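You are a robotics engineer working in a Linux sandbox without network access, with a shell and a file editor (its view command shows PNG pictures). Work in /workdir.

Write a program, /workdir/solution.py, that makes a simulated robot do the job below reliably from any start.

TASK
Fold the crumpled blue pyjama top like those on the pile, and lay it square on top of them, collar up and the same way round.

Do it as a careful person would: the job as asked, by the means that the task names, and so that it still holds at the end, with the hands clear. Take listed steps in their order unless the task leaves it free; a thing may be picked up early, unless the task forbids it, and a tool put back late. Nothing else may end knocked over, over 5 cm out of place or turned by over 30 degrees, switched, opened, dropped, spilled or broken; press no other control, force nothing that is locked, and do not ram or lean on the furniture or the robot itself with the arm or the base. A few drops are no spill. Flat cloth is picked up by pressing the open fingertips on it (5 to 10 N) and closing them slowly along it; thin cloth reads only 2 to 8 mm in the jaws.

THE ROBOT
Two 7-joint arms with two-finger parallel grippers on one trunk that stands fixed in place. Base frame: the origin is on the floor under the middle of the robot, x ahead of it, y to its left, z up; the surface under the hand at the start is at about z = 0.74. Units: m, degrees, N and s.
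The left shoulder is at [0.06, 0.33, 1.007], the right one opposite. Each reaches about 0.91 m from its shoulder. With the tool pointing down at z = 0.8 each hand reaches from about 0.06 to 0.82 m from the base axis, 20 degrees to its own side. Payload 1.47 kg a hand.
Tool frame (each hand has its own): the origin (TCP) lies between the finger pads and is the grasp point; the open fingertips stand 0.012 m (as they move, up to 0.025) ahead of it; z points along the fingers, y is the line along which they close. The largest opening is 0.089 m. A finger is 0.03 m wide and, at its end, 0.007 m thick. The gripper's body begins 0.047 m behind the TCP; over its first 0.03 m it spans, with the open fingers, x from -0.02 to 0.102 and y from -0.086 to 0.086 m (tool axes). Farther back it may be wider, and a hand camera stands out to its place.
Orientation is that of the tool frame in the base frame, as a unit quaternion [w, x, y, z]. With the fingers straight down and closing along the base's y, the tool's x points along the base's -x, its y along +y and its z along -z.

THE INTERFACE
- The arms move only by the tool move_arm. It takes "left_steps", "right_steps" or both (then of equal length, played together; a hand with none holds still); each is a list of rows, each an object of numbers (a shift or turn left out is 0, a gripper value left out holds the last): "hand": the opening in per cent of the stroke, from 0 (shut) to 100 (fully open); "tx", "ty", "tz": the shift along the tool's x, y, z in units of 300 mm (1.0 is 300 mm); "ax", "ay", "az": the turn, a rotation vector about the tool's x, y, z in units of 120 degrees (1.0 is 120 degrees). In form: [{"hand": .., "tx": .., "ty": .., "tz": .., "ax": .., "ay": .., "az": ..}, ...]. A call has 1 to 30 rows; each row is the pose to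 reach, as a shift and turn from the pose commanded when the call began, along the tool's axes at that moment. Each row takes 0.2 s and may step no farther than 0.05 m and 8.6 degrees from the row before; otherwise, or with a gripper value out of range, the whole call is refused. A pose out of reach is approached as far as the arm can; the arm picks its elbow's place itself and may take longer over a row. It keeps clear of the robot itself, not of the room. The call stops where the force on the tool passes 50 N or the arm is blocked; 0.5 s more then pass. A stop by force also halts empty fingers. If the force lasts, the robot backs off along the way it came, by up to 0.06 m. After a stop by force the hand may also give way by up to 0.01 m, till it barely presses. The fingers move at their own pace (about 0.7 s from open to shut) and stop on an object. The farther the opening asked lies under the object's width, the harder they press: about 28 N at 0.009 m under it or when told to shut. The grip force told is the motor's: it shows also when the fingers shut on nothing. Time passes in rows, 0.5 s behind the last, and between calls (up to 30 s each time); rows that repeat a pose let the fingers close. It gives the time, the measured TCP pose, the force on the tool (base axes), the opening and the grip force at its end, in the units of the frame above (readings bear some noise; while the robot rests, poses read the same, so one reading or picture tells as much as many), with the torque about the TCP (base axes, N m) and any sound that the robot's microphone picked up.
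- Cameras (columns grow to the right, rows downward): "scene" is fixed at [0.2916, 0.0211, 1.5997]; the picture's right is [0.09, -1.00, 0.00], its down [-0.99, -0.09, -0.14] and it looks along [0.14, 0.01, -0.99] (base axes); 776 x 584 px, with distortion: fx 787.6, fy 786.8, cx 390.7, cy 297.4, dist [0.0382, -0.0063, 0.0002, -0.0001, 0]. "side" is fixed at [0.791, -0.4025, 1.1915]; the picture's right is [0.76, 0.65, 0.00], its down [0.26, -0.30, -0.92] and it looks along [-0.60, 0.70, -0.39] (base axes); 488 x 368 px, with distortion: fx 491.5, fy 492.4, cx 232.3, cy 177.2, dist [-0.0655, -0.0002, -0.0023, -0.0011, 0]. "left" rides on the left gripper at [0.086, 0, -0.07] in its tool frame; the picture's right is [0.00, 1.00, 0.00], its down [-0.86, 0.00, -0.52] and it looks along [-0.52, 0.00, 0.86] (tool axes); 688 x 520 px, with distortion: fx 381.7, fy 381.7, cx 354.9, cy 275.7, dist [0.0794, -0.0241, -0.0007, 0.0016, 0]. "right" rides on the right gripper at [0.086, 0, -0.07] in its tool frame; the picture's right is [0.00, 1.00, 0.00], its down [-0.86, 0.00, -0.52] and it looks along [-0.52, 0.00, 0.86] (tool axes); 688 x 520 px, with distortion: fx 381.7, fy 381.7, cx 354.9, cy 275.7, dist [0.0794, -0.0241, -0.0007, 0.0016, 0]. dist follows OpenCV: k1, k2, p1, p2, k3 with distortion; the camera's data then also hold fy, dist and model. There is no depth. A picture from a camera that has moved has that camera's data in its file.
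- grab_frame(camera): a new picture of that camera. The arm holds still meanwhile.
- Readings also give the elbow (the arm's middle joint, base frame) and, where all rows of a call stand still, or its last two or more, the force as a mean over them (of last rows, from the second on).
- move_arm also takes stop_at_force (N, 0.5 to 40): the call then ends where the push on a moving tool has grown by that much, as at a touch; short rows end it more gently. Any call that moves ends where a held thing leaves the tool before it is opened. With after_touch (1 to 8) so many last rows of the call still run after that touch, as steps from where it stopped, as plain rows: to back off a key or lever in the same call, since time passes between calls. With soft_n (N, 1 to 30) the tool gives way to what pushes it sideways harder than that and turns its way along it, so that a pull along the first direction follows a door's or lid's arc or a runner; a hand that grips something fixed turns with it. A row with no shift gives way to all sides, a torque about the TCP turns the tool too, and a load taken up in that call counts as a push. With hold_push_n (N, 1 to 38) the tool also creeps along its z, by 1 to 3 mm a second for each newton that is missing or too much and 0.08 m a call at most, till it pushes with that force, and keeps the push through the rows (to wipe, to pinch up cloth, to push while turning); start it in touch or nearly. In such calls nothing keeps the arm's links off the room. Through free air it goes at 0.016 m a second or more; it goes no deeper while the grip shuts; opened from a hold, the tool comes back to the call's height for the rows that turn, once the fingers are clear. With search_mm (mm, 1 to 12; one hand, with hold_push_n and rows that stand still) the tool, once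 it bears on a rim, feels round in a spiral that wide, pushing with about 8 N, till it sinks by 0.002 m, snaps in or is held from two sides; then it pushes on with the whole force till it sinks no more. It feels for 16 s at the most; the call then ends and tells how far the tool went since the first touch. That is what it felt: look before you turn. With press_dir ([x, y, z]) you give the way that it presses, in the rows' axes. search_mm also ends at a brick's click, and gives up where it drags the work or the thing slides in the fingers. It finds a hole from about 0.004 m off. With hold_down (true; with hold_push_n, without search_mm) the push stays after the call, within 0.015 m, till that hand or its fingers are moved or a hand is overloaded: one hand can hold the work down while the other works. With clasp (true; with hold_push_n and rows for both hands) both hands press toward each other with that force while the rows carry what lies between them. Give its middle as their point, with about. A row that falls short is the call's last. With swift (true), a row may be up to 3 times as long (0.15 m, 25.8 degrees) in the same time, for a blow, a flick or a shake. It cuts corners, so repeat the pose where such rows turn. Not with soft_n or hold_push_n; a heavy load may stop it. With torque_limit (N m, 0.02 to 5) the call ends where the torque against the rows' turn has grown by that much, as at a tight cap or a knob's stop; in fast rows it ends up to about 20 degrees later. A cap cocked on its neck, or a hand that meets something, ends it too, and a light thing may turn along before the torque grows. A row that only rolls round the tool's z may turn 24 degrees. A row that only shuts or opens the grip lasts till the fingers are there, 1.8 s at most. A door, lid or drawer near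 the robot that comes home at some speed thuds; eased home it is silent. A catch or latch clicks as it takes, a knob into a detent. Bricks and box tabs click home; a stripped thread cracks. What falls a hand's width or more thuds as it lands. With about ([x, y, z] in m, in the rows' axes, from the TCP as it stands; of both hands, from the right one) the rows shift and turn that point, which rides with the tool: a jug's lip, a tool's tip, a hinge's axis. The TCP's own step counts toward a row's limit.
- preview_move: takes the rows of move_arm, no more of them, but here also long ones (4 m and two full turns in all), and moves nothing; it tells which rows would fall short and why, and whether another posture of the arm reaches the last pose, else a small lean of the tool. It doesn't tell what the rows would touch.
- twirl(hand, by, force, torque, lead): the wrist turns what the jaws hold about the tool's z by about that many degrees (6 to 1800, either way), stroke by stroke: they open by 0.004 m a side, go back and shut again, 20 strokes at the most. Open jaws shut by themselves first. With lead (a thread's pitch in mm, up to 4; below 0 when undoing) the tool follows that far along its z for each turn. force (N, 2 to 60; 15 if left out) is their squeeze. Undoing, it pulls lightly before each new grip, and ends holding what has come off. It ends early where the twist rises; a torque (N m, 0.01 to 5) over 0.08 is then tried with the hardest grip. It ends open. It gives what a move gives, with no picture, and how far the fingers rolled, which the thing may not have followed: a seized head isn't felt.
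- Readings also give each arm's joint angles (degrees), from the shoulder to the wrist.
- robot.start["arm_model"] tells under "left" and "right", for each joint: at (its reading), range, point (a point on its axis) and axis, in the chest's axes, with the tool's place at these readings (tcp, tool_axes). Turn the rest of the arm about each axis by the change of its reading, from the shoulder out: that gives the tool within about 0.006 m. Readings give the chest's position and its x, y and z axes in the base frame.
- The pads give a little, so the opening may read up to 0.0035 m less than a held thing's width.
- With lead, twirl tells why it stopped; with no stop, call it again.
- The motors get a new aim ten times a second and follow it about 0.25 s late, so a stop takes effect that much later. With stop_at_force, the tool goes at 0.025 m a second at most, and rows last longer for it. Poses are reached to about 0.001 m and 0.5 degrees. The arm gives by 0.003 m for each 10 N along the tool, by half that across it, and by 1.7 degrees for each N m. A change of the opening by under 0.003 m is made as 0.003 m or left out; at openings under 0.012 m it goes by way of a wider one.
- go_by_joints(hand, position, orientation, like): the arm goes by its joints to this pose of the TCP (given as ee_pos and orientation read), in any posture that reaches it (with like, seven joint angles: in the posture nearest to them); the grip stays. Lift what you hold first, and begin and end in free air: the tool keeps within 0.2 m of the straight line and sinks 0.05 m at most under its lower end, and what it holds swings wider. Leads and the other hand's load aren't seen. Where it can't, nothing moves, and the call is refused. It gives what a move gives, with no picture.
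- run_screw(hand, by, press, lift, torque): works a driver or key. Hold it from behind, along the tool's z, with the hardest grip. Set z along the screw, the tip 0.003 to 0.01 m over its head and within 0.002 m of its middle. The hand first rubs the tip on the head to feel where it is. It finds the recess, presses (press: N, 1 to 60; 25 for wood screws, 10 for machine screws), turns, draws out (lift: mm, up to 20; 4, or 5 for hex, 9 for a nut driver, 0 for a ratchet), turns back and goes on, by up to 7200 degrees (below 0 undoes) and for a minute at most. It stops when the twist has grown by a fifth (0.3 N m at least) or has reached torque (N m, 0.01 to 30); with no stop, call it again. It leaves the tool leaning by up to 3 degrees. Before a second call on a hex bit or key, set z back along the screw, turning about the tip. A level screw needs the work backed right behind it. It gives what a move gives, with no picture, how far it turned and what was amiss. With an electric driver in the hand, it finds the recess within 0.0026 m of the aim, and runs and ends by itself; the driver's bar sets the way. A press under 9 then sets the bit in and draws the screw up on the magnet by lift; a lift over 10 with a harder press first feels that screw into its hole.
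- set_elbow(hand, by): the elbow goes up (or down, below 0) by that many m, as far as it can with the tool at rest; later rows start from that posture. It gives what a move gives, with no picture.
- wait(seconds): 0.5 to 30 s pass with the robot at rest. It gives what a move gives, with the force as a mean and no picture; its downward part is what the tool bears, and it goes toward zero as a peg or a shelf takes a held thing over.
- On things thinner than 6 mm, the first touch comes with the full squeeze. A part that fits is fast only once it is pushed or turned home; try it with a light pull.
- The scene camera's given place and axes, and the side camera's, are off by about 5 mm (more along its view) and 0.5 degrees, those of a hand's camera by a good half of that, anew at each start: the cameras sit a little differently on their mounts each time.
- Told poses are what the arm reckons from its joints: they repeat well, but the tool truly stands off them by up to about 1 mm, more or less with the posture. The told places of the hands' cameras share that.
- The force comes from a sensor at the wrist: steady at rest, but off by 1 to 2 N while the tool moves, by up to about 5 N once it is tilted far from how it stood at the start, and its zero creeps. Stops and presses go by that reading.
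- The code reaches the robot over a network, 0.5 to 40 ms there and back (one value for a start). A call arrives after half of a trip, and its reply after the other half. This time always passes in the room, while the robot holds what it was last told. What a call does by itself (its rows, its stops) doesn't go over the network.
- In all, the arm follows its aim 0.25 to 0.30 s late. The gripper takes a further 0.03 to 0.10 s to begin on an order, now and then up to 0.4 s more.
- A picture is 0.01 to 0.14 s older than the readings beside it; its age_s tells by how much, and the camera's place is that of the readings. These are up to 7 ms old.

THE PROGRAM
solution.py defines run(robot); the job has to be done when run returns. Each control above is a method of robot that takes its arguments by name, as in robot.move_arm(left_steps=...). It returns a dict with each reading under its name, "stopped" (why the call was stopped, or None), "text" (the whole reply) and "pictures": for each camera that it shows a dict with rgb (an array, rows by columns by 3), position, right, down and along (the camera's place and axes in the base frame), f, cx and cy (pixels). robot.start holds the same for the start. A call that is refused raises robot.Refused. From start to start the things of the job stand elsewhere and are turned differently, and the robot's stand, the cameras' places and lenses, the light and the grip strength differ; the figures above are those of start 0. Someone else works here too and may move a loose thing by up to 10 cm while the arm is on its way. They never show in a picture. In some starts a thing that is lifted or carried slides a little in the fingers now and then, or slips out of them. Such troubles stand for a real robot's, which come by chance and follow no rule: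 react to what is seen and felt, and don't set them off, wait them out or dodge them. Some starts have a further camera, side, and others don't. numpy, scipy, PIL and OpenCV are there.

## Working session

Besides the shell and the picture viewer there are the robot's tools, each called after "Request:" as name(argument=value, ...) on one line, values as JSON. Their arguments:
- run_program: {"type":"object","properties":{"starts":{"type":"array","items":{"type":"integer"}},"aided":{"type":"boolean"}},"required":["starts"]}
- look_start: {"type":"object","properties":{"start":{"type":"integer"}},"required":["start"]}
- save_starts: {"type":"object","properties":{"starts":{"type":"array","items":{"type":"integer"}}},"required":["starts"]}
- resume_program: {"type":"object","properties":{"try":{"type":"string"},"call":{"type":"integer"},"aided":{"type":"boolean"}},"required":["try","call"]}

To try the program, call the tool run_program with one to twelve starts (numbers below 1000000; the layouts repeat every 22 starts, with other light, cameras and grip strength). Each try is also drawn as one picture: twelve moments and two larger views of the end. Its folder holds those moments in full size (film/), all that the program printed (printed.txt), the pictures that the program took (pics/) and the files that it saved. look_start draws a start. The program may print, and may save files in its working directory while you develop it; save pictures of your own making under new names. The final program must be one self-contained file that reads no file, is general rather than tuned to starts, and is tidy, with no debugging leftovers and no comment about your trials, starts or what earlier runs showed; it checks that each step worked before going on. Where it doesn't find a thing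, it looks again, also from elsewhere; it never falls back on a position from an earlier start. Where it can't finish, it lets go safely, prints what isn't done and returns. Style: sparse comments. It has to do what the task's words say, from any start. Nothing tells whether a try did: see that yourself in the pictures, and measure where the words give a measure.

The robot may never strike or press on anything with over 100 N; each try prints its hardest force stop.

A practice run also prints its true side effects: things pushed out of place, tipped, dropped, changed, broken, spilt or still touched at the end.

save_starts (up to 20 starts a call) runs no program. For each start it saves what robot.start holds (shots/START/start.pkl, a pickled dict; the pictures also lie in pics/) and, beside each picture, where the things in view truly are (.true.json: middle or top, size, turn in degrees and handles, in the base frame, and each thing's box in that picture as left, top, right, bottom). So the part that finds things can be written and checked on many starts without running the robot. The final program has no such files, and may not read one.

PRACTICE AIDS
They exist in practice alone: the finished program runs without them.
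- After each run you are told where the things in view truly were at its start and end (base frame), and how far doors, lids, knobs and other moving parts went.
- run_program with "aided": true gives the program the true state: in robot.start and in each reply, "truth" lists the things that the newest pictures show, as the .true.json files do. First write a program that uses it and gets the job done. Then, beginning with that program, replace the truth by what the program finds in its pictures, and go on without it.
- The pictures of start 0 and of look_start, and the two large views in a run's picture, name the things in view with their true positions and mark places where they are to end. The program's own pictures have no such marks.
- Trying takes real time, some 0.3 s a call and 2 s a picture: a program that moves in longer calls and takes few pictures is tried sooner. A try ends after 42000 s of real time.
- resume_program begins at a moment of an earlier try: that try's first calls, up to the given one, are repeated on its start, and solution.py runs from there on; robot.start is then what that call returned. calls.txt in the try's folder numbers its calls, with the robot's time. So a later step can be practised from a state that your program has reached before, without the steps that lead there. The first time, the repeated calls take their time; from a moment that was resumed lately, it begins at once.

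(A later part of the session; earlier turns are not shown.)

```bash
cd /workdir; cat dev/mock.py dev/runmock.py dev/data.py dev/tr.py dev/maps.py dev/show.py dev/sheet.py dev/ms.py; ls runs runs/006_start0 runs/006_start0/* | head -120
```

```text
"""A crude offline stand-in: kinematic arms, one-layer PBD cloth, flat-shaded pictures."""
import sys, pickle, json, math, time, os
sys.path.insert(0, '/workdir/dev')
import numpy as np, cv2
from scipy.spatial.transform import Rotation as Rot
from scipy.spatial import Delaunay
from kin import Chain
from tools import project

HALF = np.array([[0, -0.215], [0.155, -0.215], [0.159, 0.044], [0.199, 0.038], [0.245, 0.12], [0.14, 0.18], [0.055, 0.215], [0, 0.203]])
PAT = np.vstack([HALF, HALF[-2:0:-1] * [-1, 1]])


class Cloth:
    def __init__(s, centre, xe, pile, rng):
        s.xe, s.pile = xe, pile
        rim = np.vstack([np.linspace(a, b, max(1, round(np.linalg.norm(b - a) / 0.03)) + 1)[:-1] for a, b in zip(PAT, np.roll(PAT, -1, 0))])
        g = np.array([[x + (j % 2) * 0.015, y] for j, y in enumerate(np.arange(-0.19, 0.22, 0.026)) for x in np.arange(-0.27, 0.27, 0.03)])
        P32 = PAT.astype(np.float32)
        g = g[[cv2.pointPolygonTest(P32, (float(p[0]), float(p[1])), True) > 0.014 for p in g]]
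        s.uv = np.vstack([rim, g])
        T = Delaunay(s.uv).simplices
        s.T = T[[cv2.pointPolygonTest(P32, tuple(map(float, s.uv[t].mean(0))), True) > 0.001 for t in T]]
        E = np.unique(np.sort(np.vstack([s.T[:, [0, 1]], s.T[:, [1, 2]], s.T[:, [0, 2]]]), 1), axis=0)
        s.sets = []
        left = list(map(tuple, E))
        while left:
            used, cur, rest = set(), [], []
            for a, b in left:
                if a in used or b in used: rest.append((a, b))
                else: cur.append((a, b)); used |= {a, b}
            c = np.array(cur); s.sets.append((c[:, 0], c[:, 1], np.linalg.norm(s.uv[c[:, 0]] - s.uv[c[:, 1]], axis=1)))
            left = rest
        s.D = np.linalg.norm(s.uv[:, None] - s.uv, axis=2)
        s.nb = np.argwhere((s.D > 0.045) & (s.D < 0.065) & (np.arange(len(s.uv))[:, None] < np.arange(len(s.uv))))
        s.nbl = s.D[s.nb[:, 0], s.nb[:, 1]]
        p = s.uv.copy()
        if os.environ.get('FLAT'): p = p @ np.array([[0, 1], [-1, 0]]) * [float(os.environ['FLAT']), 1]; centre = np.array([min(xe + 0.26, 0.62), max(0, pile[1] + 0.38)]) + p.mean(0)
        for k in range(0 if os.environ.get('FLAT') else 3):
            a = rng.uniform(0, 6.28); n = np.array([np.cos(a), np.sin(a)]); o = np.quantile(p @ n, 0.72)
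            p = p - 2 * np.maximum(p @ n - o, 0)[:, None] * n
        s.x = np.c_[p - p.mean(0) + centre, np.full(len(p), 0.742)]
        s.v = np.zeros_like(s.x); s.pins = {}; s.calm = 0

    def floor(s, x):
        f = np.where(x[:, 0] > s.xe, 0.742, 0.0)
        return np.where((abs(x[:, 0] - s.pile[0]) < 0.115) & (abs(x[:, 1] - s.pile[1]) < 0.095), 0.784, f)

    def step(s, dt, frames):
        if not s.pins and s.calm > 15: return
        w = np.ones(len(s.x)); x0 = s.x.copy()
        s.v[:, 2] -= 9.8 * dt; s.v *= 0.93
        x = s.x + s.v * dt
        for h, (idx, loc) in s.pins.items():
            p, R = frames[h]; x[idx] = p + loc @ R.T; w[idx] = 0
        for it in range(3):
            for a, b, l in s.sets:
                d = x[b] - x[a]; n = np.sqrt((d * d).sum(1)) + 1e-9
                c = d * ((n - l) / n / (w[a] + w[b] + 1e-9))[:, None]
                x[a] += c * w[a, None]; x[b] -= c * w[b, None]
            for h, (idx, loc) in s.pins.items():
                d = x - x[idx[0]]; n = np.sqrt((d * d).sum(1)) + 1e-9
                x -= d * (np.maximum(n - s.D[idx[0]] - 0.005, 0) / n * w)[:, None]
        a, b = s.nb.T; d = x[b] - x[a]; n = np.sqrt((d * d).sum(1)) + 1e-9
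        c = d * (0.03 * (n - s.nbl) / n)[:, None]
        for k in range(3): x[:, k] += w * (np.bincount(a, c[:, k], len(x)) - np.bincount(b, c[:, k], len(x)))
        f = s.floor(x); pen = f - x[:, 2]; hit = (pen > 0) & (w > 0)
        side = hit & (pen > 0.05)
        x[side, 0] = s.xe - 1e-4
        hit &= ~side
        x[hit, 2] = f[hit]
        d = x[hit, :2] - x0[hit, :2]; n = np.linalg.norm(d, axis=1) + 1e-9
        x[hit, :2] -= d * np.minimum(1, 0.7 * np.minimum(pen[hit], 0.003) / n)[:, None]
        s.v = (x - x0) / dt; s.x = x
        s.calm = s.calm + 1 if (abs(s.v).max() < 0.03 or not s.pins) else 0
        if s.pins: s.calm = -45


class Mock:
    class Refused(Exception): pass

    def __init__(s, k, seed=0):
        s.start = pickle.load(open(f'/workdir/shots/{k}/start.pkl', 'rb'))
        things = {t['name']: t for f in ('scene', 'left', 'right', 'side') if os.path.exists(f'/workdir/shots/{k}/pics/000_{f}.true.json') for t in json.load(open(f'/workdir/shots/{k}/pics/000_{f}.true.json'))['things']}
        s.pile = np.array(things['folded green pyjama top']['centre'][:2]); s.xe = s.pile[0] - 0.2
        s.cloth = Cloth(np.array(things['blue pyjama top']['centre'][:2]), s.xe, s.pile, np.random.default_rng(seed + k))
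        s.ch = {h: Chain(s.start['arm_model'][h], np.array(s.start['chest position'])) for h in ('left', 'right')}
        s.q = {h: np.radians(s.start[h + '_joint angles']) for h in s.ch}
        s.p = {h: np.array(s.start[h + '_ee_pos']) for h in s.ch}
        s.R = {h: Rot.from_quat(np.roll(s.start[h + '_orientation'], -1)).as_matrix() for h in s.ch}
        s.gap = {h: 0.089 for h in s.ch}; s.t = 0; s.awake = 0; s.warn = []
        s.cam = s.start['pictures']['left']
        s.start = {**s.start, 'truth': s.truth()}

    def truth(s):
        c = s.cloth
        near = lambda p: c.x[np.argmin(np.linalg.norm(c.uv - p, axis=1))].round(3).tolist()
        return [dict(name='blue pyjama top', centre=c.x.mean(0).tolist(), own_corners=[near(p) for p in ([-0.155, -0.215], [0.155, -0.215], [0.22, 0.08], [-0.22, 0.08])], neck=near([0, 0.203]), lies_open=0, top_z=0),
                dict(name='folded green pyjama top', centre=[*s.pile, 0.771], yaw=-90)]

    def tip(s, h):
        return s.p[h] + s.R[h][:, 2] * (0.025 - 0.013 * (s.gap[h] / 0.089) ** 2)

    def push(s, h):
        t = s.tip(h); low = t[2] - abs(s.R[h][2, :2]) @ [0.015, s.gap[h] / 2 + 0.007]
        on = np.linalg.norm(s.cloth.x - t, axis=1).min() < 0.03 and h not in s.cloth.pins
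        return max(0, s.cloth.floor(t[None])[0] - 0.002 + 0.003 * on - low) / 0.00035

    def reply(s, stopped=None):
        r = dict(stopped=stopped, text='', time_s=round(s.t, 1), pictures={}, truth=s.truth())
        F = {h: np.array([0, 0, s.push(h)]) for h in s.ch}
        if len(s.cloth.pins) == 2:
            a, b = (s.cloth.pins[h][0] for h in s.ch); d = s.tip('left') - s.tip('right')
            T = max(0, np.linalg.norm(d) - s.cloth.D[np.ix_(a, b)].min()) * 100 * d / np.linalg.norm(d)
            F['left'] = F['left'] - T; F['right'] = F['right'] + T
        for h in s.ch:
            pts = s.ch[h].fk(s.q[h])[2]
            r.update({h + '_ee_pos': s.p[h].round(4).tolist(), h + '_orientation': np.roll(Rot.from_matrix(s.R[h]).as_quat(), 1).round(4).tolist(),
                      h + '_ft_force': F[h].round(1).tolist(), h + '_finger_gap': max(s.gap[h], 0.004 * (h in s.cloth.pins)), h + '_finger_force': 0,
                      h + '_joint angles': np.degrees(s.q[h]).round(1).tolist(), h + '_elbow': pts[3].tolist()})
        return r

    def advance(s, goal, gaps, n=20):
        old = {h: (s.p[h], s.R[h]) for h in s.ch}
        for i in range(1, n + 1):
            for h, (p, R) in goal.items():
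                s.p[h] = old[h][0] + (p - old[h][0]) * i / n
                s.R[h] = old[h][1] @ Rot.from_rotvec(Rot.from_matrix(old[h][1].T @ R).as_rotvec() * i / n).as_matrix() if s.cloth.pins or i == n else s.R[h]
            s.cloth.step(0.01, {h: (s.p[h], s.R[h]) for h in s.ch})
        s.t += n * 0.01; s.awake += n * 0.01 * (s.cloth.calm <= 15)
        for h, g in gaps.items():
            if g < 0.004 <= s.gap[h]:
                t = s.tip(h); loc = (s.cloth.x - t) @ s.R[h]
                idx = np.flatnonzero((np.linalg.norm(s.cloth.x - t, axis=1) < 0.027))
                if len(idx):
                    idx = idx[np.argsort(np.linalg.norm(loc[idx], axis=1))]
                    s.cloth.pins[h] = (idx, (s.cloth.x[idx] - s.p[h]) @ s.R[h] * [1, 0.5, 1])
                    s.cloth.pins[h] = tuple(v[:1] for v in s.cloth.pins[h])
            if g > 0.012: s.cloth.pins.pop(h, None)
            s.gap[h] = g

    def move_arm(s, left_steps=None, right_steps=None, stop_at_force=None, **kw):
        steps = {h: v for h, v in (('left', left_steps), ('right', right_steps)) if v}
        json.dumps(steps)
        n = {len(v) for v in steps.values()}
        assert len(n) == 1 and 1 <= min(n) <= 30, n
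        base = {h: (s.p[h].copy(), s.R[h].copy()) for h in steps}
        for i in range(min(n)):
            goal, gaps = {}, {}
            for h, rows in steps.items():
                r = rows[i]
                p = base[h][0] + base[h][1] @ (0.3 * np.array([r.get(k, 0) for k in ('tx', 'ty', 'tz')]))
                R = base[h][1] @ Rot.from_rotvec(120 * np.array([r.get(k, 0) for k in ('ax', 'ay', 'az')]), degrees=True).as_matrix()
                assert np.linalg.norm(p - s.p[h]) <= 0.0501 and np.degrees(Rot.from_matrix(s.R[h].T @ R).magnitude()) <= 8.6, 'step'
                s.q[h], e = s.ch[h].ik(p, R, s.q[h], n=20)
                if e > 0.008: s.warn.append((round(s.t, 1), h, round(e, 3), p.round(2).tolist(), np.degrees(s.q[h]).round().tolist()))
                goal[h] = (p, R)
                if 'hand' in r:
                    assert 0 <= r['hand'] <= 100
                    gaps[h] = r['hand'] * 0.00089
            s.advance(goal, gaps)
            f = max(s.push(h) for h in steps)
            if f > (stop_at_force or 50): return s.reply('force')
        s.advance({}, {}, 50)
        return s.reply()

    def go_by_joints(s, hand, position, orientation, like=None):
        R = Rot.from_quat(np.roll(orientation, -1)).as_matrix()
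        q, e = s.ch[hand].ik(np.array(position), R, np.radians(like), rest=np.radians(like))
        if e > 0.01: raise s.Refused('reach')
        s.q[hand], s.p[hand], s.R[hand] = q, np.array(position), R; s.t += 3
        return s.reply()

    def grab_frame(s, camera):
        h = camera; R = s.R[h]
        pic = {k: s.cam[k] for k in ('f', 'fy', 'cx', 'cy', 'dist')}
        pic.update(position=s.p[h] + R @ [0.086, 0, -0.07], right=R @ [0, 1, 0], down=R @ [-0.857, 0, -0.515], along=R @ [-0.515, 0, 0.857])
        im = np.zeros(s.cam['rgb'].shape, np.uint8); im[:] = (70, 72, 70)

        def poly(P, col, fine=True):
            P = np.array(P, float)
            if fine: P = np.vstack([np.linspace(a, b, 30) for a, b in zip(P, np.roll(P, -1, 0))])
            cv2.fillPoly(im, [np.int32(np.clip(project(pic, P), -3000, 3000) * 8)], col, cv2.LINE_AA, 3)
        px, py = s.pile
        poly([[s.xe, py - 0.275, 0.74], [s.xe + 0.72, py - 0.275, 0.74], [s.xe + 0.72, py + 1.025, 0.74], [s.xe, py + 1.025, 0.74]], (190, 155, 115))
        poly([[s.xe + 0.52, py + 0.7, 0.76], [s.xe + 0.7, py + 0.7, 0.76], [s.xe + 0.7, py + 1, 0.76], [s.xe + 0.52, py + 1, 0.76]], (120, 120, 120))
        poly([[px + a, py + b, 0.782] for a, b in ((-0.1145, -0.0945), (0.095, -0.0945), (0.1145, -0.055), (0.103, 0), (0.1145, 0.055), (0.095, 0.0945), (-0.1145, 0.0945))], (80, 115, 75))
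        uv = project(pic, s.cloth.x)
        for t in s.cloth.T:
            if (s.cloth.x[t, 2] > 0.73).any(): cv2.fillConvexPoly(im, np.int32(uv[t] * 8), (70, 90, 140), cv2.LINE_AA, 3)
        for side in (1, -1):
            edge = np.array([[0.33, 0.15], [0.27, 0.33], [0.35, 0.8], [1.15, 0.8], [0.5, 0.15]]) * [side, 1]
            cv2.fillPoly(im, [np.int32(edge * pic['f'] + [pic['cx'], pic['cy']])], (15, 14, 14))
        pic['rgb'] = im; s.t += 0.05
        return dict(stopped=None, text='', time_s=s.t, pictures={h: pic}, truth=s.truth())
import sys,os,shutil,time,glob
sys.path.insert(0,'/workdir/dev')
os.environ['OMP_NUM_THREADS']='1';os.environ['OPENBLAS_NUM_THREADS']='1'
from mock import *
from sheet import sheet
cv2.setNumThreads(1)
src=open(sys.argv[1]).read()
for k in map(int,sys.argv[2].split(',')):
    d=f'/workdir/mock/{k}'; shutil.rmtree(d,ignore_errors=True); os.makedirs(d)
    g={}; exec(compile(src,sys.argv[1],'exec'),g); g['_LAST']['dir']=d
    m=Mock(k,int(sys.argv[3]) if len(sys.argv)>3 else 0); t=time.time(); g['run'](m)
    log=open(d+'/log.txt').read()
    print(k,f'real {time.time()-t:.0f} sim {m.t:.0f} awake {m.awake:.0f} acts',log.count('ACT'),'downs',log.count('SET DOWN'),'ikwarn',len(m.warn),m.warn[:1],flush=True)
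    fs=sorted(glob.glob(d+'/m*act.png'))+sorted(glob.glob(d+'/m*blue.png'))[-1:]
    if fs: sheet([cv2.imread(f) for f in fs],6,320,d+'/sheet.png',[os.path.basename(f) for f in fs])
import re, glob, ast, numpy as np
def states(run):
    """(dir, n, mask, truth, edge) for each look at the blue top."""
    out = []
    for d in sorted(glob.glob(f'/workdir/runs/{run}')):
        lines = open(d + '/log.txt').read().split('\n')
        n, edge = 0, None
        for i, l in enumerate(lines):
            if l.startswith(('FOUND', 'ACT', 'SURVEY')):
                n += 1
            if l.startswith('SURVEY'):
                edge = float(l.split()[2])
            if l.startswith('FOUND blue') and edge:
                t = ast.literal_eval(lines[i + 1][9:]) if lines[i + 1].startswith('   truth') else None
                out.append((d, n, np.load(f'{d}/m{n:02d}.npz')['mask'], t, edge))
    return out
import sys; sys.path[:0]=['/tmp','/workdir/dev']
from lib import *
from data import states
def tile(d,n,m,t,e,half=150,k=1.4):
    b=Blob(m,e)
    im=cv2.imread(f'{d}/m{n:02d}_blue.png')[::-1,::-1].copy()
    c=int(np.clip(to_cells(b.centre)[0],230,len(MAP_Y)-230))
    off=np.array([c-230,10])
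    cx,cy=np.int32(to_cells(b.centre)-off)
    im=cv2.copyMakeBorder(im,200,200,200,200,0)[cy+200-half:cy+200+half,cx+200-half:cx+200+half][::-1,::-1]
    im=cv2.resize(im,None,fx=k,fy=k,interpolation=cv2.INTER_CUBIC)
    P=lambda p:np.int32(np.round((half-1-(to_cells(p)-off-[cx,cy])+0.5)*k))
    if t:
        for name,p in zip(('H','h','s','S','N'),t['own_corners']+[t['neck']]):
            q=tuple(P(np.array(p[:2])).tolist());cv2.circle(im,q,3,(0,0,255),-1);cv2.putText(im,f"{name}{int(p[2]*1000-740)}",(q[0]+3,q[1]-3),0,0.5,(0,255,255),1)
    cv2.putText(im,f'{d[-7:]} {n}',(3,14),0,0.5,(255,255,255))
    return im,P,b
def out(ims,cols,path='view/a.png'):
    while len(ims)%cols: ims.append(ims[0]*0)
    cv2.imwrite(path,np.vstack([np.hstack(ims[i:i+cols]) for i in range(0,len(ims),cols)]))
if __name__=='__main__':
    want=[w.split(':') for w in sys.argv[2].split(',')]
    S=states(sys.argv[1])
    out([tile(*s)[0] for k,n in want for s in S if s[0].endswith('start'+k) and s[1]==int(n)],4)
import sys, glob, cv2, numpy as np
d = sys.argv[1]
pat = sys.argv[2] if len(sys.argv) > 2 else 'act'
cols = int(sys.argv[3]) if len(sys.argv) > 3 else 4
fs = sorted(glob.glob(d + '/m*_act.png'))
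last = sorted(glob.glob(d + '/m*_blue.png'))[-1]
if not fs or last > fs[-1]: fs.append(last)
if pat != 'act': fs = sorted(glob.glob(d + f'/m*_{pat}.png'))
ims = []
for f in fs:
    im = cv2.imread(f)[30:430, 20:440].copy()
    cv2.putText(im, f.split('/')[-1][:3], (3, 16), 0, 0.55, (255, 255, 255), 2)
    ims.append(im)
while len(ims) % cols: ims.append(ims[0] * 0)
cv2.imwrite('view/a.png' if len(sys.argv) < 5 else sys.argv[4], np.vstack([np.hstack(ims[i:i + cols]) for i in range(0, len(ims), cols)]))
import sys,glob
sys.path.insert(0,'/workdir/dev')
from tools import *
# show.py run cams cols width [from to]
run,cams,cols,w=sys.argv[1],sys.argv[2].split(','),int(sys.argv[3]),int(sys.argv[4])
fs=[f for r in run.split(',') for f in sorted(glob.glob(f'/workdir/runs/{r}/pics/*.png')) if f[:-4].split('_')[-1] in cams]
if len(sys.argv)>5:
    fs=[f for f in fs if int(sys.argv[5])<=int(os.path.basename(f)[:3])<=int(sys.argv[6])]
sheet([cv2.imread(f) for f in fs],cols,w,'/workdir/view/a.png',[f.split('/')[-3][4:]+' '+f.split('/')[-1][:-4] for f in fs])
print(len(fs))
import cv2,numpy as np
def sheet(ims,cols,w,path,labels=None):
    out=[]
    h=max(int(im.shape[0]*w/im.shape[1]) for im in ims)
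    for i,im in enumerate(ims):
        r=cv2.resize(im,(w,int(im.shape[0]*w/im.shape[1])),interpolation=cv2.INTER_AREA)
        if r.ndim==2: r=cv2.cvtColor(r,cv2.COLOR_GRAY2BGR)
        t=np.zeros((h,w,3),np.uint8);t[:r.shape[0]]=r
        if labels: cv2.putText(t,str(labels[i]),(4,16),0,0.55,(0,255,255),2)
        out.append(t)
    while len(out)%cols: out.append(np.zeros_like(out[0]))
    cv2.imwrite(path,np.vstack([np.hstack(out[i:i+cols]) for i in range(0,len(out),cols)]))
import cv2,numpy as np,sys
rows=int(sys.argv[2]) if len(sys.argv)>2 else 1
cv2.imwrite('/workdir/view/a.png',np.vstack([cv2.imread(f'/workdir/mock/{k}/sheet.png')[:306*rows] for k in sys.argv[1].split(',')]))
runs/006_start0/calls.txt
runs/006_start0/film.png
runs/006_start0/log.txt
runs/006_start0/m01.npz
runs/006_start0/m01_blue.png
runs/006_start0/m02.npz
runs/006_start0/m02_pile.png
runs/006_start0/m03.npz
runs/006_start0/m03_pile.png
runs/006_start0/m04_clear.png
runs/006_start0/m05.npz
runs/006_start0/m05_blue.png
runs/006_start0/m06_act.png
runs/006_start0/m07.npz
runs/006_start0/m07_blue.png
runs/006_start0/m08_act.png
runs/006_start0/m09.npz
runs/006_start0/m09_blue.png
runs/006_start0/m10_act.png
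runs/006_start0/m11.npz
runs/006_start0/m11_blue.png
runs/006_start0/m12_act.png
runs/006_start0/m13.npz
runs/006_start0/m13_blue.png
runs/006_start0/m14_act.png
runs/006_start0/m15.npz
runs/006_start0/m15_blue.png
runs/006_start0/m16_act.png
runs/006_start0/m17.npz
runs/006_start0/m17_blue.png
runs/006_start0/m18_act.png
runs/006_start0/m19.npz
runs/006_start0/m19_blue.png
runs/006_start0/m20_act.png
runs/006_start0/m21.npz
runs/006_start0/m21_blue.png
runs/006_start0/m22_act.png
runs/006_start0/m23.npz
runs/006_start0/m23_blue.png
runs/006_start0/m24.npz
runs/006_start0/m24_pile.png
runs/006_start0/printed.txt
runs/006_start0/solution.py

runs:
003_start0
004_start0
004_start10
004_start13
004_start15
004_start17
004_start18
004_start19
004_start2
004_start3
004_start4
004_start6
004_start8
005_start0
005_start10
005_start13
005_start2
005_start3
005_start8
006_start0
006_start13
006_start16
006_start17
006_start21
006_start8

runs/006_start0:
calls.txt
film
film.png
log.txt
m01.npz
m01_blue.png
m02.npz
m02_pile.png
m03.npz
m03_pile.png
m04_clear.png
m05.npz
m05_blue.png
m06_act.png
m07.npz
m07_blue.png
m08_act.png
m09.npz
m09_blue.png
m10_act.png
m11.npz
m11_blue.png
m12_act.png
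m13.npz
m13_blue.png
m14_act.png
m15.npz
m15_blue.png
m16_act.png
m17.npz
m17_blue.png
m18_act.png
m19.npz
m19_blue.png
m20_act.png
m21.npz
m21_blue.png
m22_act.png
m23.npz
m23_blue.png
m24.npz
m24_pile.png
pics
printed.txt
solution.py

runs/006_start0/film:
00_0s.png
```

```bash
cd /workdir; ls view; grep -v "^   #" runs/006_start0/log.txt | cut -c1-330 | head -90
```

```text
a.png
all_left.png
all_right.png
all_scene.png
b.png
c.png
FOUND blue top pics 4 z 0.750 area 0.0320 centre [0.488, 0.056] long [0.261]
   truth {'centre': [0.495, 0.055, 0.766], 'corners': [[0.597, -0.032, 0.747], [0.525, 0.166, 0.748], [0.382, 0.087, 0.745], [0.435, -0.026, 0.771]], 'top_z': 0.813, 'own_corners': [[0.513, 0.049, 0.741], [0.477, 0.105, 0.741], [0.453, 0.141, 0.745], [0.564, -0.016, 0.741]], 'lies_open': 0.24, 'neck': [0.49, 0.17, 0.741]}
FOUND pile pics 4 z 0.780 area 0.0358 centre [0.447, -0.313] long [0.25]
FOUND pile pics 2 z 0.780 area 0.0352 centre [0.445, -0.315] long [0.25]
BOX centre [0.448, -0.314] axis 1.4 w 0.174 l 0.210 fill 0.96 spill 0.005
SURVEY edge 0.249 height 0.74 pile 0.78 {'name': 'folded green pyjama top', 'centre': [0.451, -0.315, 0.771], 'size': [0.189, 0.229, 0.021], 'yaw': -89.0, 'tilt': 0, 'foot_top_z': [0.761, 0.782]}
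FOUND blue top pics 2 z 0.746 area 0.0323 centre [0.49, 0.055] long [0.261]
   truth {'centre': [0.495, 0.055, 0.766], 'corners': [[0.597, -0.032, 0.747], [0.525, 0.166, 0.748], [0.382, 0.087, 0.745], [0.435, -0.026, 0.771]], 'top_z': 0.813, 'own_corners': [[0.513, 0.049, 0.741], [0.477, 0.105, 0.741], [0.453, 0.141, 0.745], [0.564, -0.016, 0.741]], 'lies_open': 0.24, 'neck': [0.49, 0.17, 0.741]}
FIT n24 err 3.70 worst 0.317 centre [0.616, 0.138] turn 329.9 crease 0 offset 1.000
FIT n4032 err 2.37 worst 0.218 centre [0.444, -0.072] turn 196.6 crease 4 offset 0.008
ACT cost 0.1 flip False {'left': [0.57, -0.02, 0.75, 29.22, 0.0, 0.0]} -> {'left': [0.4, 0.39, 0.75, 29.22, 0.0, 0.0]} {'stretch': False}
FOUND blue top pics 2 z 0.746 area 0.0577 centre [0.395, 0.179] long [0.414]
   truth {'centre': [0.405, 0.185, 0.754], 'corners': [[0.522, 0.074, 0.749], [0.406, 0.409, 0.754], [0.363, 0.39, 0.745], [0.381, -0.011, 0.751]], 'top_z': 0.792, 'own_corners': [[0.264, 0.142, 0.744], [0.383, -0.004, 0.743], [0.414, 0.012, 0.741], [0.391, 0.378, 0.759]], 'lies_open': 0.41, 'neck': [0.417, 0.202, 0.756]}
FIT n24 err 2.48 worst 0.158 centre [0.289, 0.176] turn 29.0 crease 0 offset 1.000
FIT n4032 err 1.16 worst 0.081 centre [0.284, 0.184] turn 180.5 crease -1 offset -0.003
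ACT cost 0.0 flip False {'left': [0.41, 0.01, 0.75, -1.95, 0.0, -0.0]} -> {'left': [0.4, 0.39, 0.75, -1.95, 0.0, 0.0]} {'stretch': False}
FOUND blue top pics 2 z 0.746 area 0.0566 centre [0.414, 0.199] long [0.409]
   truth {'centre': [0.418, 0.21, 0.752], 'corners': [[0.445, 0.387, 0.761], [0.351, 0.382, 0.752], [0.311, 0.136, 0.755], [0.459, -0.012, 0.748]], 'top_z': 0.786, 'own_corners': [[0.334, 0.187, 0.742], [0.385, 0.36, 0.752], [0.413, 0.379, 0.747], [0.45, -0.017, 0.751]], 'lies_open': 0.4, 'neck': [0.331, 0.156, 0.766]}
FIT n24 err 2.84 worst 0.150 centre [0.298, 0.223] turn 78.8 crease 0 offset 1.000
FIT n4032 err 1.37 worst 0.088 centre [0.544, 0.199] turn 246.8 crease 112 offset 0.002
ACT cost 0.1 flip False {'left': [0.45, 0.01, 0.75, 5.15, 0.0, 0.0]} -> {'left': [0.4, 0.39, 0.75, 5.15, 0.0, 0.0]} {'stretch': False}
FOUND blue top pics 2 z 0.746 area 0.0602 centre [0.412, 0.181] long [0.429]
   truth {'centre': [0.418, 0.188, 0.751], 'corners': [[0.441, 0.397, 0.761], [0.382, 0.395, 0.753], [0.366, 0.028, 0.742], [0.47, -0.03, 0.743]], 'top_z': 0.775, 'own_corners': [[0.404, 0.1, 0.763], [0.463, -0.022, 0.742], [0.418, 0.019, 0.75], [0.411, 0.36, 0.757]], 'lies_open': 0.42, 'neck': [0.329, 0.242, 0.744]}
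FIT n24 err 2.85 worst 0.154 centre [0.331, 0.217] turn 61.5 crease 0 offset 1.000
FIT n4032 err 1.21 worst 0.072 centre [0.545, 0.184] turn 261.2 crease 97 offset -0.007
ACT cost 0.1 flip False {'left': [0.46, -0.01, 0.75, 9.25, 0.0, 0.0]} -> {'left': [0.4, 0.39, 0.75, 9.25, 0.0, 0.0]} {'stretch': False}
FOUND blue top pics 2 z 0.746 area 0.0589 centre [0.394, 0.181] long [0.432]
   truth {'centre': [0.402, 0.155, 0.755], 'corners': [[0.475, 0.031, 0.749], [0.435, 0.385, 0.743], [0.347, 0.371, 0.745], [0.386, -0.046, 0.772]], 'top_z': 0.784, 'own_corners': [[0.284, 0.147, 0.742], [0.406, 0.369, 0.748], [0.449, 0.107, 0.763], [0.342, 0.071, 0.741]], 'lies_open': 0.42, 'neck': [0.408, -0.023, 0.751]}
FIT n24 err 2.60 worst 0.157 centre [0.287, 0.162] turn 27.0 crease 0 offset 1.000
FIT n4032 err 1.22 worst 0.078 centre [0.289, 0.172] turn 178.3 crease -0 offset 0.002
ACT cost 0.3 flip False {'left': [0.4, 0.37, 0.75, -15.37, 0.0, -0.0], 'right': [0.39, -0.02, 0.75, 4.95, 0.0, 0.0]} -> {'left': [0.76, 0.23, 0.75, -13.21, 1.49, -0.21], 'right': [0.76, -0.23, 0.75, 7.12, 1.49, 0.21]} {'stretch': True}
FOUND blue top pics 2 z 0.746 area 0.0893 centre [0.692, 0.002] long [0.473]
   truth {'centre': [0.709, -0.025, 0.748], 'corners': [[0.805, -0.194, 0.747], [0.773, 0.228, 0.756], [0.51, 0.091, 0.75], [0.628, -0.226, 0.747]], 'top_z': 0.773, 'own_corners': [[0.51, 0.091, 0.75], [0.763, 0.223, 0.754], [0.674, -0.027, 0.75], [0.641, -0.232, 0.748]], 'lies_open': 0.62, 'neck': [0.789, -0.205, 0.763]}
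FIT n24 err 2.09 worst 0.219 centre [0.757, -0.003] turn 213.7 crease 0 offset 1.000
FIT n4032 err 0.37 worst 0.027 centre [0.834, -0.004] turn -4.3 crease 5 offset -0.034
ACT cost 3.9 flip True {'left': [0.53, 0.09, 0.75, -54.61, 0.0, -0.0], 'right': [0.64, -0.21, 0.75, 95.39, -0.0, 0.0]} -> {'left': [0.39, 0.28, 0.75, -89.79, 0.0, 0.0], 'right': [0.31, -0.02, 0.75, 60.21, 0.0, 0.0]} {'stretch': False}
FOUND blue top pics 2 z 0.746 area 0.1334 centre [0.524, 0.091] long [0.486]
   truth {'centre': [0.523, 0.087, 0.744], 'corners': [[0.764, -0.004, 0.747], [0.632, 0.313, 0.751], [0.376, 0.301, 0.742], [0.291, -0.038, 0.752]], 'top_z': 0.764, 'own_corners': [[0.376, 0.301, 0.742], [0.614, 0.277, 0.742], [0.754, 0.001, 0.743], [0.291, -0.038, 0.752]], 'lies_open': 0.91, 'neck': [0.521, -0.105, 0.742]}
FIT n24 err 0.73 worst 0.042 centre [0.525, 0.103] turn 182.8 crease 0 offset 1.000
FACE front False call 117 neck [0.533, -0.067] turn 182.757
FLAT at call 117
ACT cost 0.8 flip False {'left': [0.39, 0.27, 0.75, -72.24, 0.0, -0.0], 'right': [0.32, -0.03, 0.75, 92.76, -0.0, 0.0]} -> {'left': [0.44, 0.28, 0.75, -72.24, 0.0, 0.0], 'right': [0.55, -0.02, 0.75, 92.76, 0.0, 0.0]} {}
FOUND blue top pics 2 z 0.748 area 0.1009 centre [0.563, 0.098] long [0.465]
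   truth {'centre': [0.552, 0.09, 0.747], 'corners': [[0.763, -0.005, 0.747], [0.632, 0.313, 0.751], [0.399, 0.297, 0.743], [0.47, -0.125, 0.743]], 'top_z': 0.772, 'own_corners': [[0.399, 0.297, 0.743], [0.614, 0.277, 0.742], [0.753, 0.0, 0.743], [0.531, -0.02, 0.759]], 'lies_open': 0.7, 'neck': [0.52, -0.105, 0.743]}
FIT n1 err 0.43 worst 0.019 centre [0.512, 0.092] turn 185.9 crease -0 offset 0.072
CREASE 0.071 -176.805
ACT cost 1.5 flip False {'left': [0.62, 0.28, 0.75, -71.81, 0.0, -0.0], 'right': [0.74, 0.0, 0.75, 78.19, 4.09, 19.58]} -> {'left': [0.62, 0.28, 0.75, -71.81, 0.0, 0.0], 'right': [0.53, -0.01, 0.75, 78.19, 4.09, 19.58]} {}
FOUND blue top pics 2 z 0.748 area 0.0776 centre [0.536, 0.113] long [0.44]
   truth {'centre': [0.539, 0.089, 0.749], 'corners': [[0.634, -0.082, 0.747], [0.628, 0.305, 0.749], [0.391, 0.292, 0.742], [0.482, -0.124, 0.743]], 'top_z': 0.784, 'own_corners': [[0.391, 0.292, 0.742], [0.619, 0.27, 0.745], [0.537, -0.002, 0.771], [0.535, -0.018, 0.758]], 'lies_open': 0.54, 'neck': [0.531, -0.103, 0.745]}
BOX centre [0.535, 0.095] axis -87.9 w 0.180 l 0.419 fill 1.03 spill 0.043
STRIP at call 145
ACT cost 1.5 flip False {'left': [0.61, -0.09, 0.75, 2.15, -5.0, -0.19], 'right': [0.48, -0.09, 0.75, 17.15, 28.67, 8.85]} -> {'left': [0.59, 0.27, 0.76, 2.15, -5.0, -0.19], 'right': [0.46, 0.26, 0.76, 17.15, 28.67, 8.85]} {}
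FOUND blue top pics 2 z 0.754 area 0.0440 centre [0.534, 0.205] long [0.297]
   truth {'centre': [0.54, 0.19, 0.754], 'corners': [[0.645, 0.296, 0.75], [0.393, 0.303, 0.743], [0.44, 0.112, 0.755], [0.617, 0.098, 0.759]], 'top_z': 0.782, 'own_corners': [[0.393, 0.303, 0.743], [0.63, 0.261, 0.745], [0.586, 0.165, 0.751], [0.549, 0.193, 0.745]], 'lies_open': 0.32, 'neck': [0.526, 0.282, 0.746]}
BOX centre [0.542, 0.21] axis 99.1 w 0.227 l 0.227 fill 0.86 spill 0.017
BUNDLE at call 163
FOUND pile pics 2 z 0.780 area 0.0354 centre [0.446, -0.315] long [0.249]
BOX centre [0.448, -0.315] axis 1.4 w 0.174 l 0.210 fill 0.97 spill 0.004
two hands impossible
ENDED BY GiveUp('time')
SET DOWN <run_path>.GiveUp: time
END 274.6 {'name': 'blue pyjama top', 'centre': [0.54, 0.19, 0.754], 'corners': [[0.645, 0.296, 0.75], [0.393, 0.303, 0.743], [0.44, 0.112, 0.755], [0.617, 0.098, 0.759]], 'top_z': 0.782, 'own_corners': [[0.393, 0.303, 0.743], [0.63, 0.261, 0.745], [0.586, 0.165, 0.751], [0.549, 0.193, 0.745]], 'lies_open': 0.32, 'neck': [0.526,
```

```bash
cd /workdir; python dev/maps.py runs/006_start13 act 4 view/a.png; python dev/maps.py runs/006_start8 act 4 view/b.png; python dev/maps.py runs/006_start0 act 4 view/c.png; ls runs/006_start0/pics | grep png | tr '\n' ' '
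```

```text
000_left.png 000_right.png 000_scene.png 000_side.png 005_left.png 006_right.png 008_left.png 009_right.png 024_right.png 027_right.png 030_left.png 031_right.png 042_scene.png 043_side.png 048_left.png 049_right.png 061_scene.png 062_side.png 067_left.png 068_right.png 079_scene.png 080_side.png 085_left.png 086_right.png 097_scene.png 098_side.png 103_left.png 104_right.png 115_scene.png 116_side.png 121_left.png 122_right.png 132_scene.png 133_side.png 137_left.png 138_right.png 142_right.png 143_scene.png 144_side.png 154_left.png 155_right.png 156_scene.png 157_side.png 169_left.png 170_right.png 171_scene.png 172_side.png 189_left.png 190_right.png 191_scene.png 192_side.png 196_right.png 199_right.png 
```

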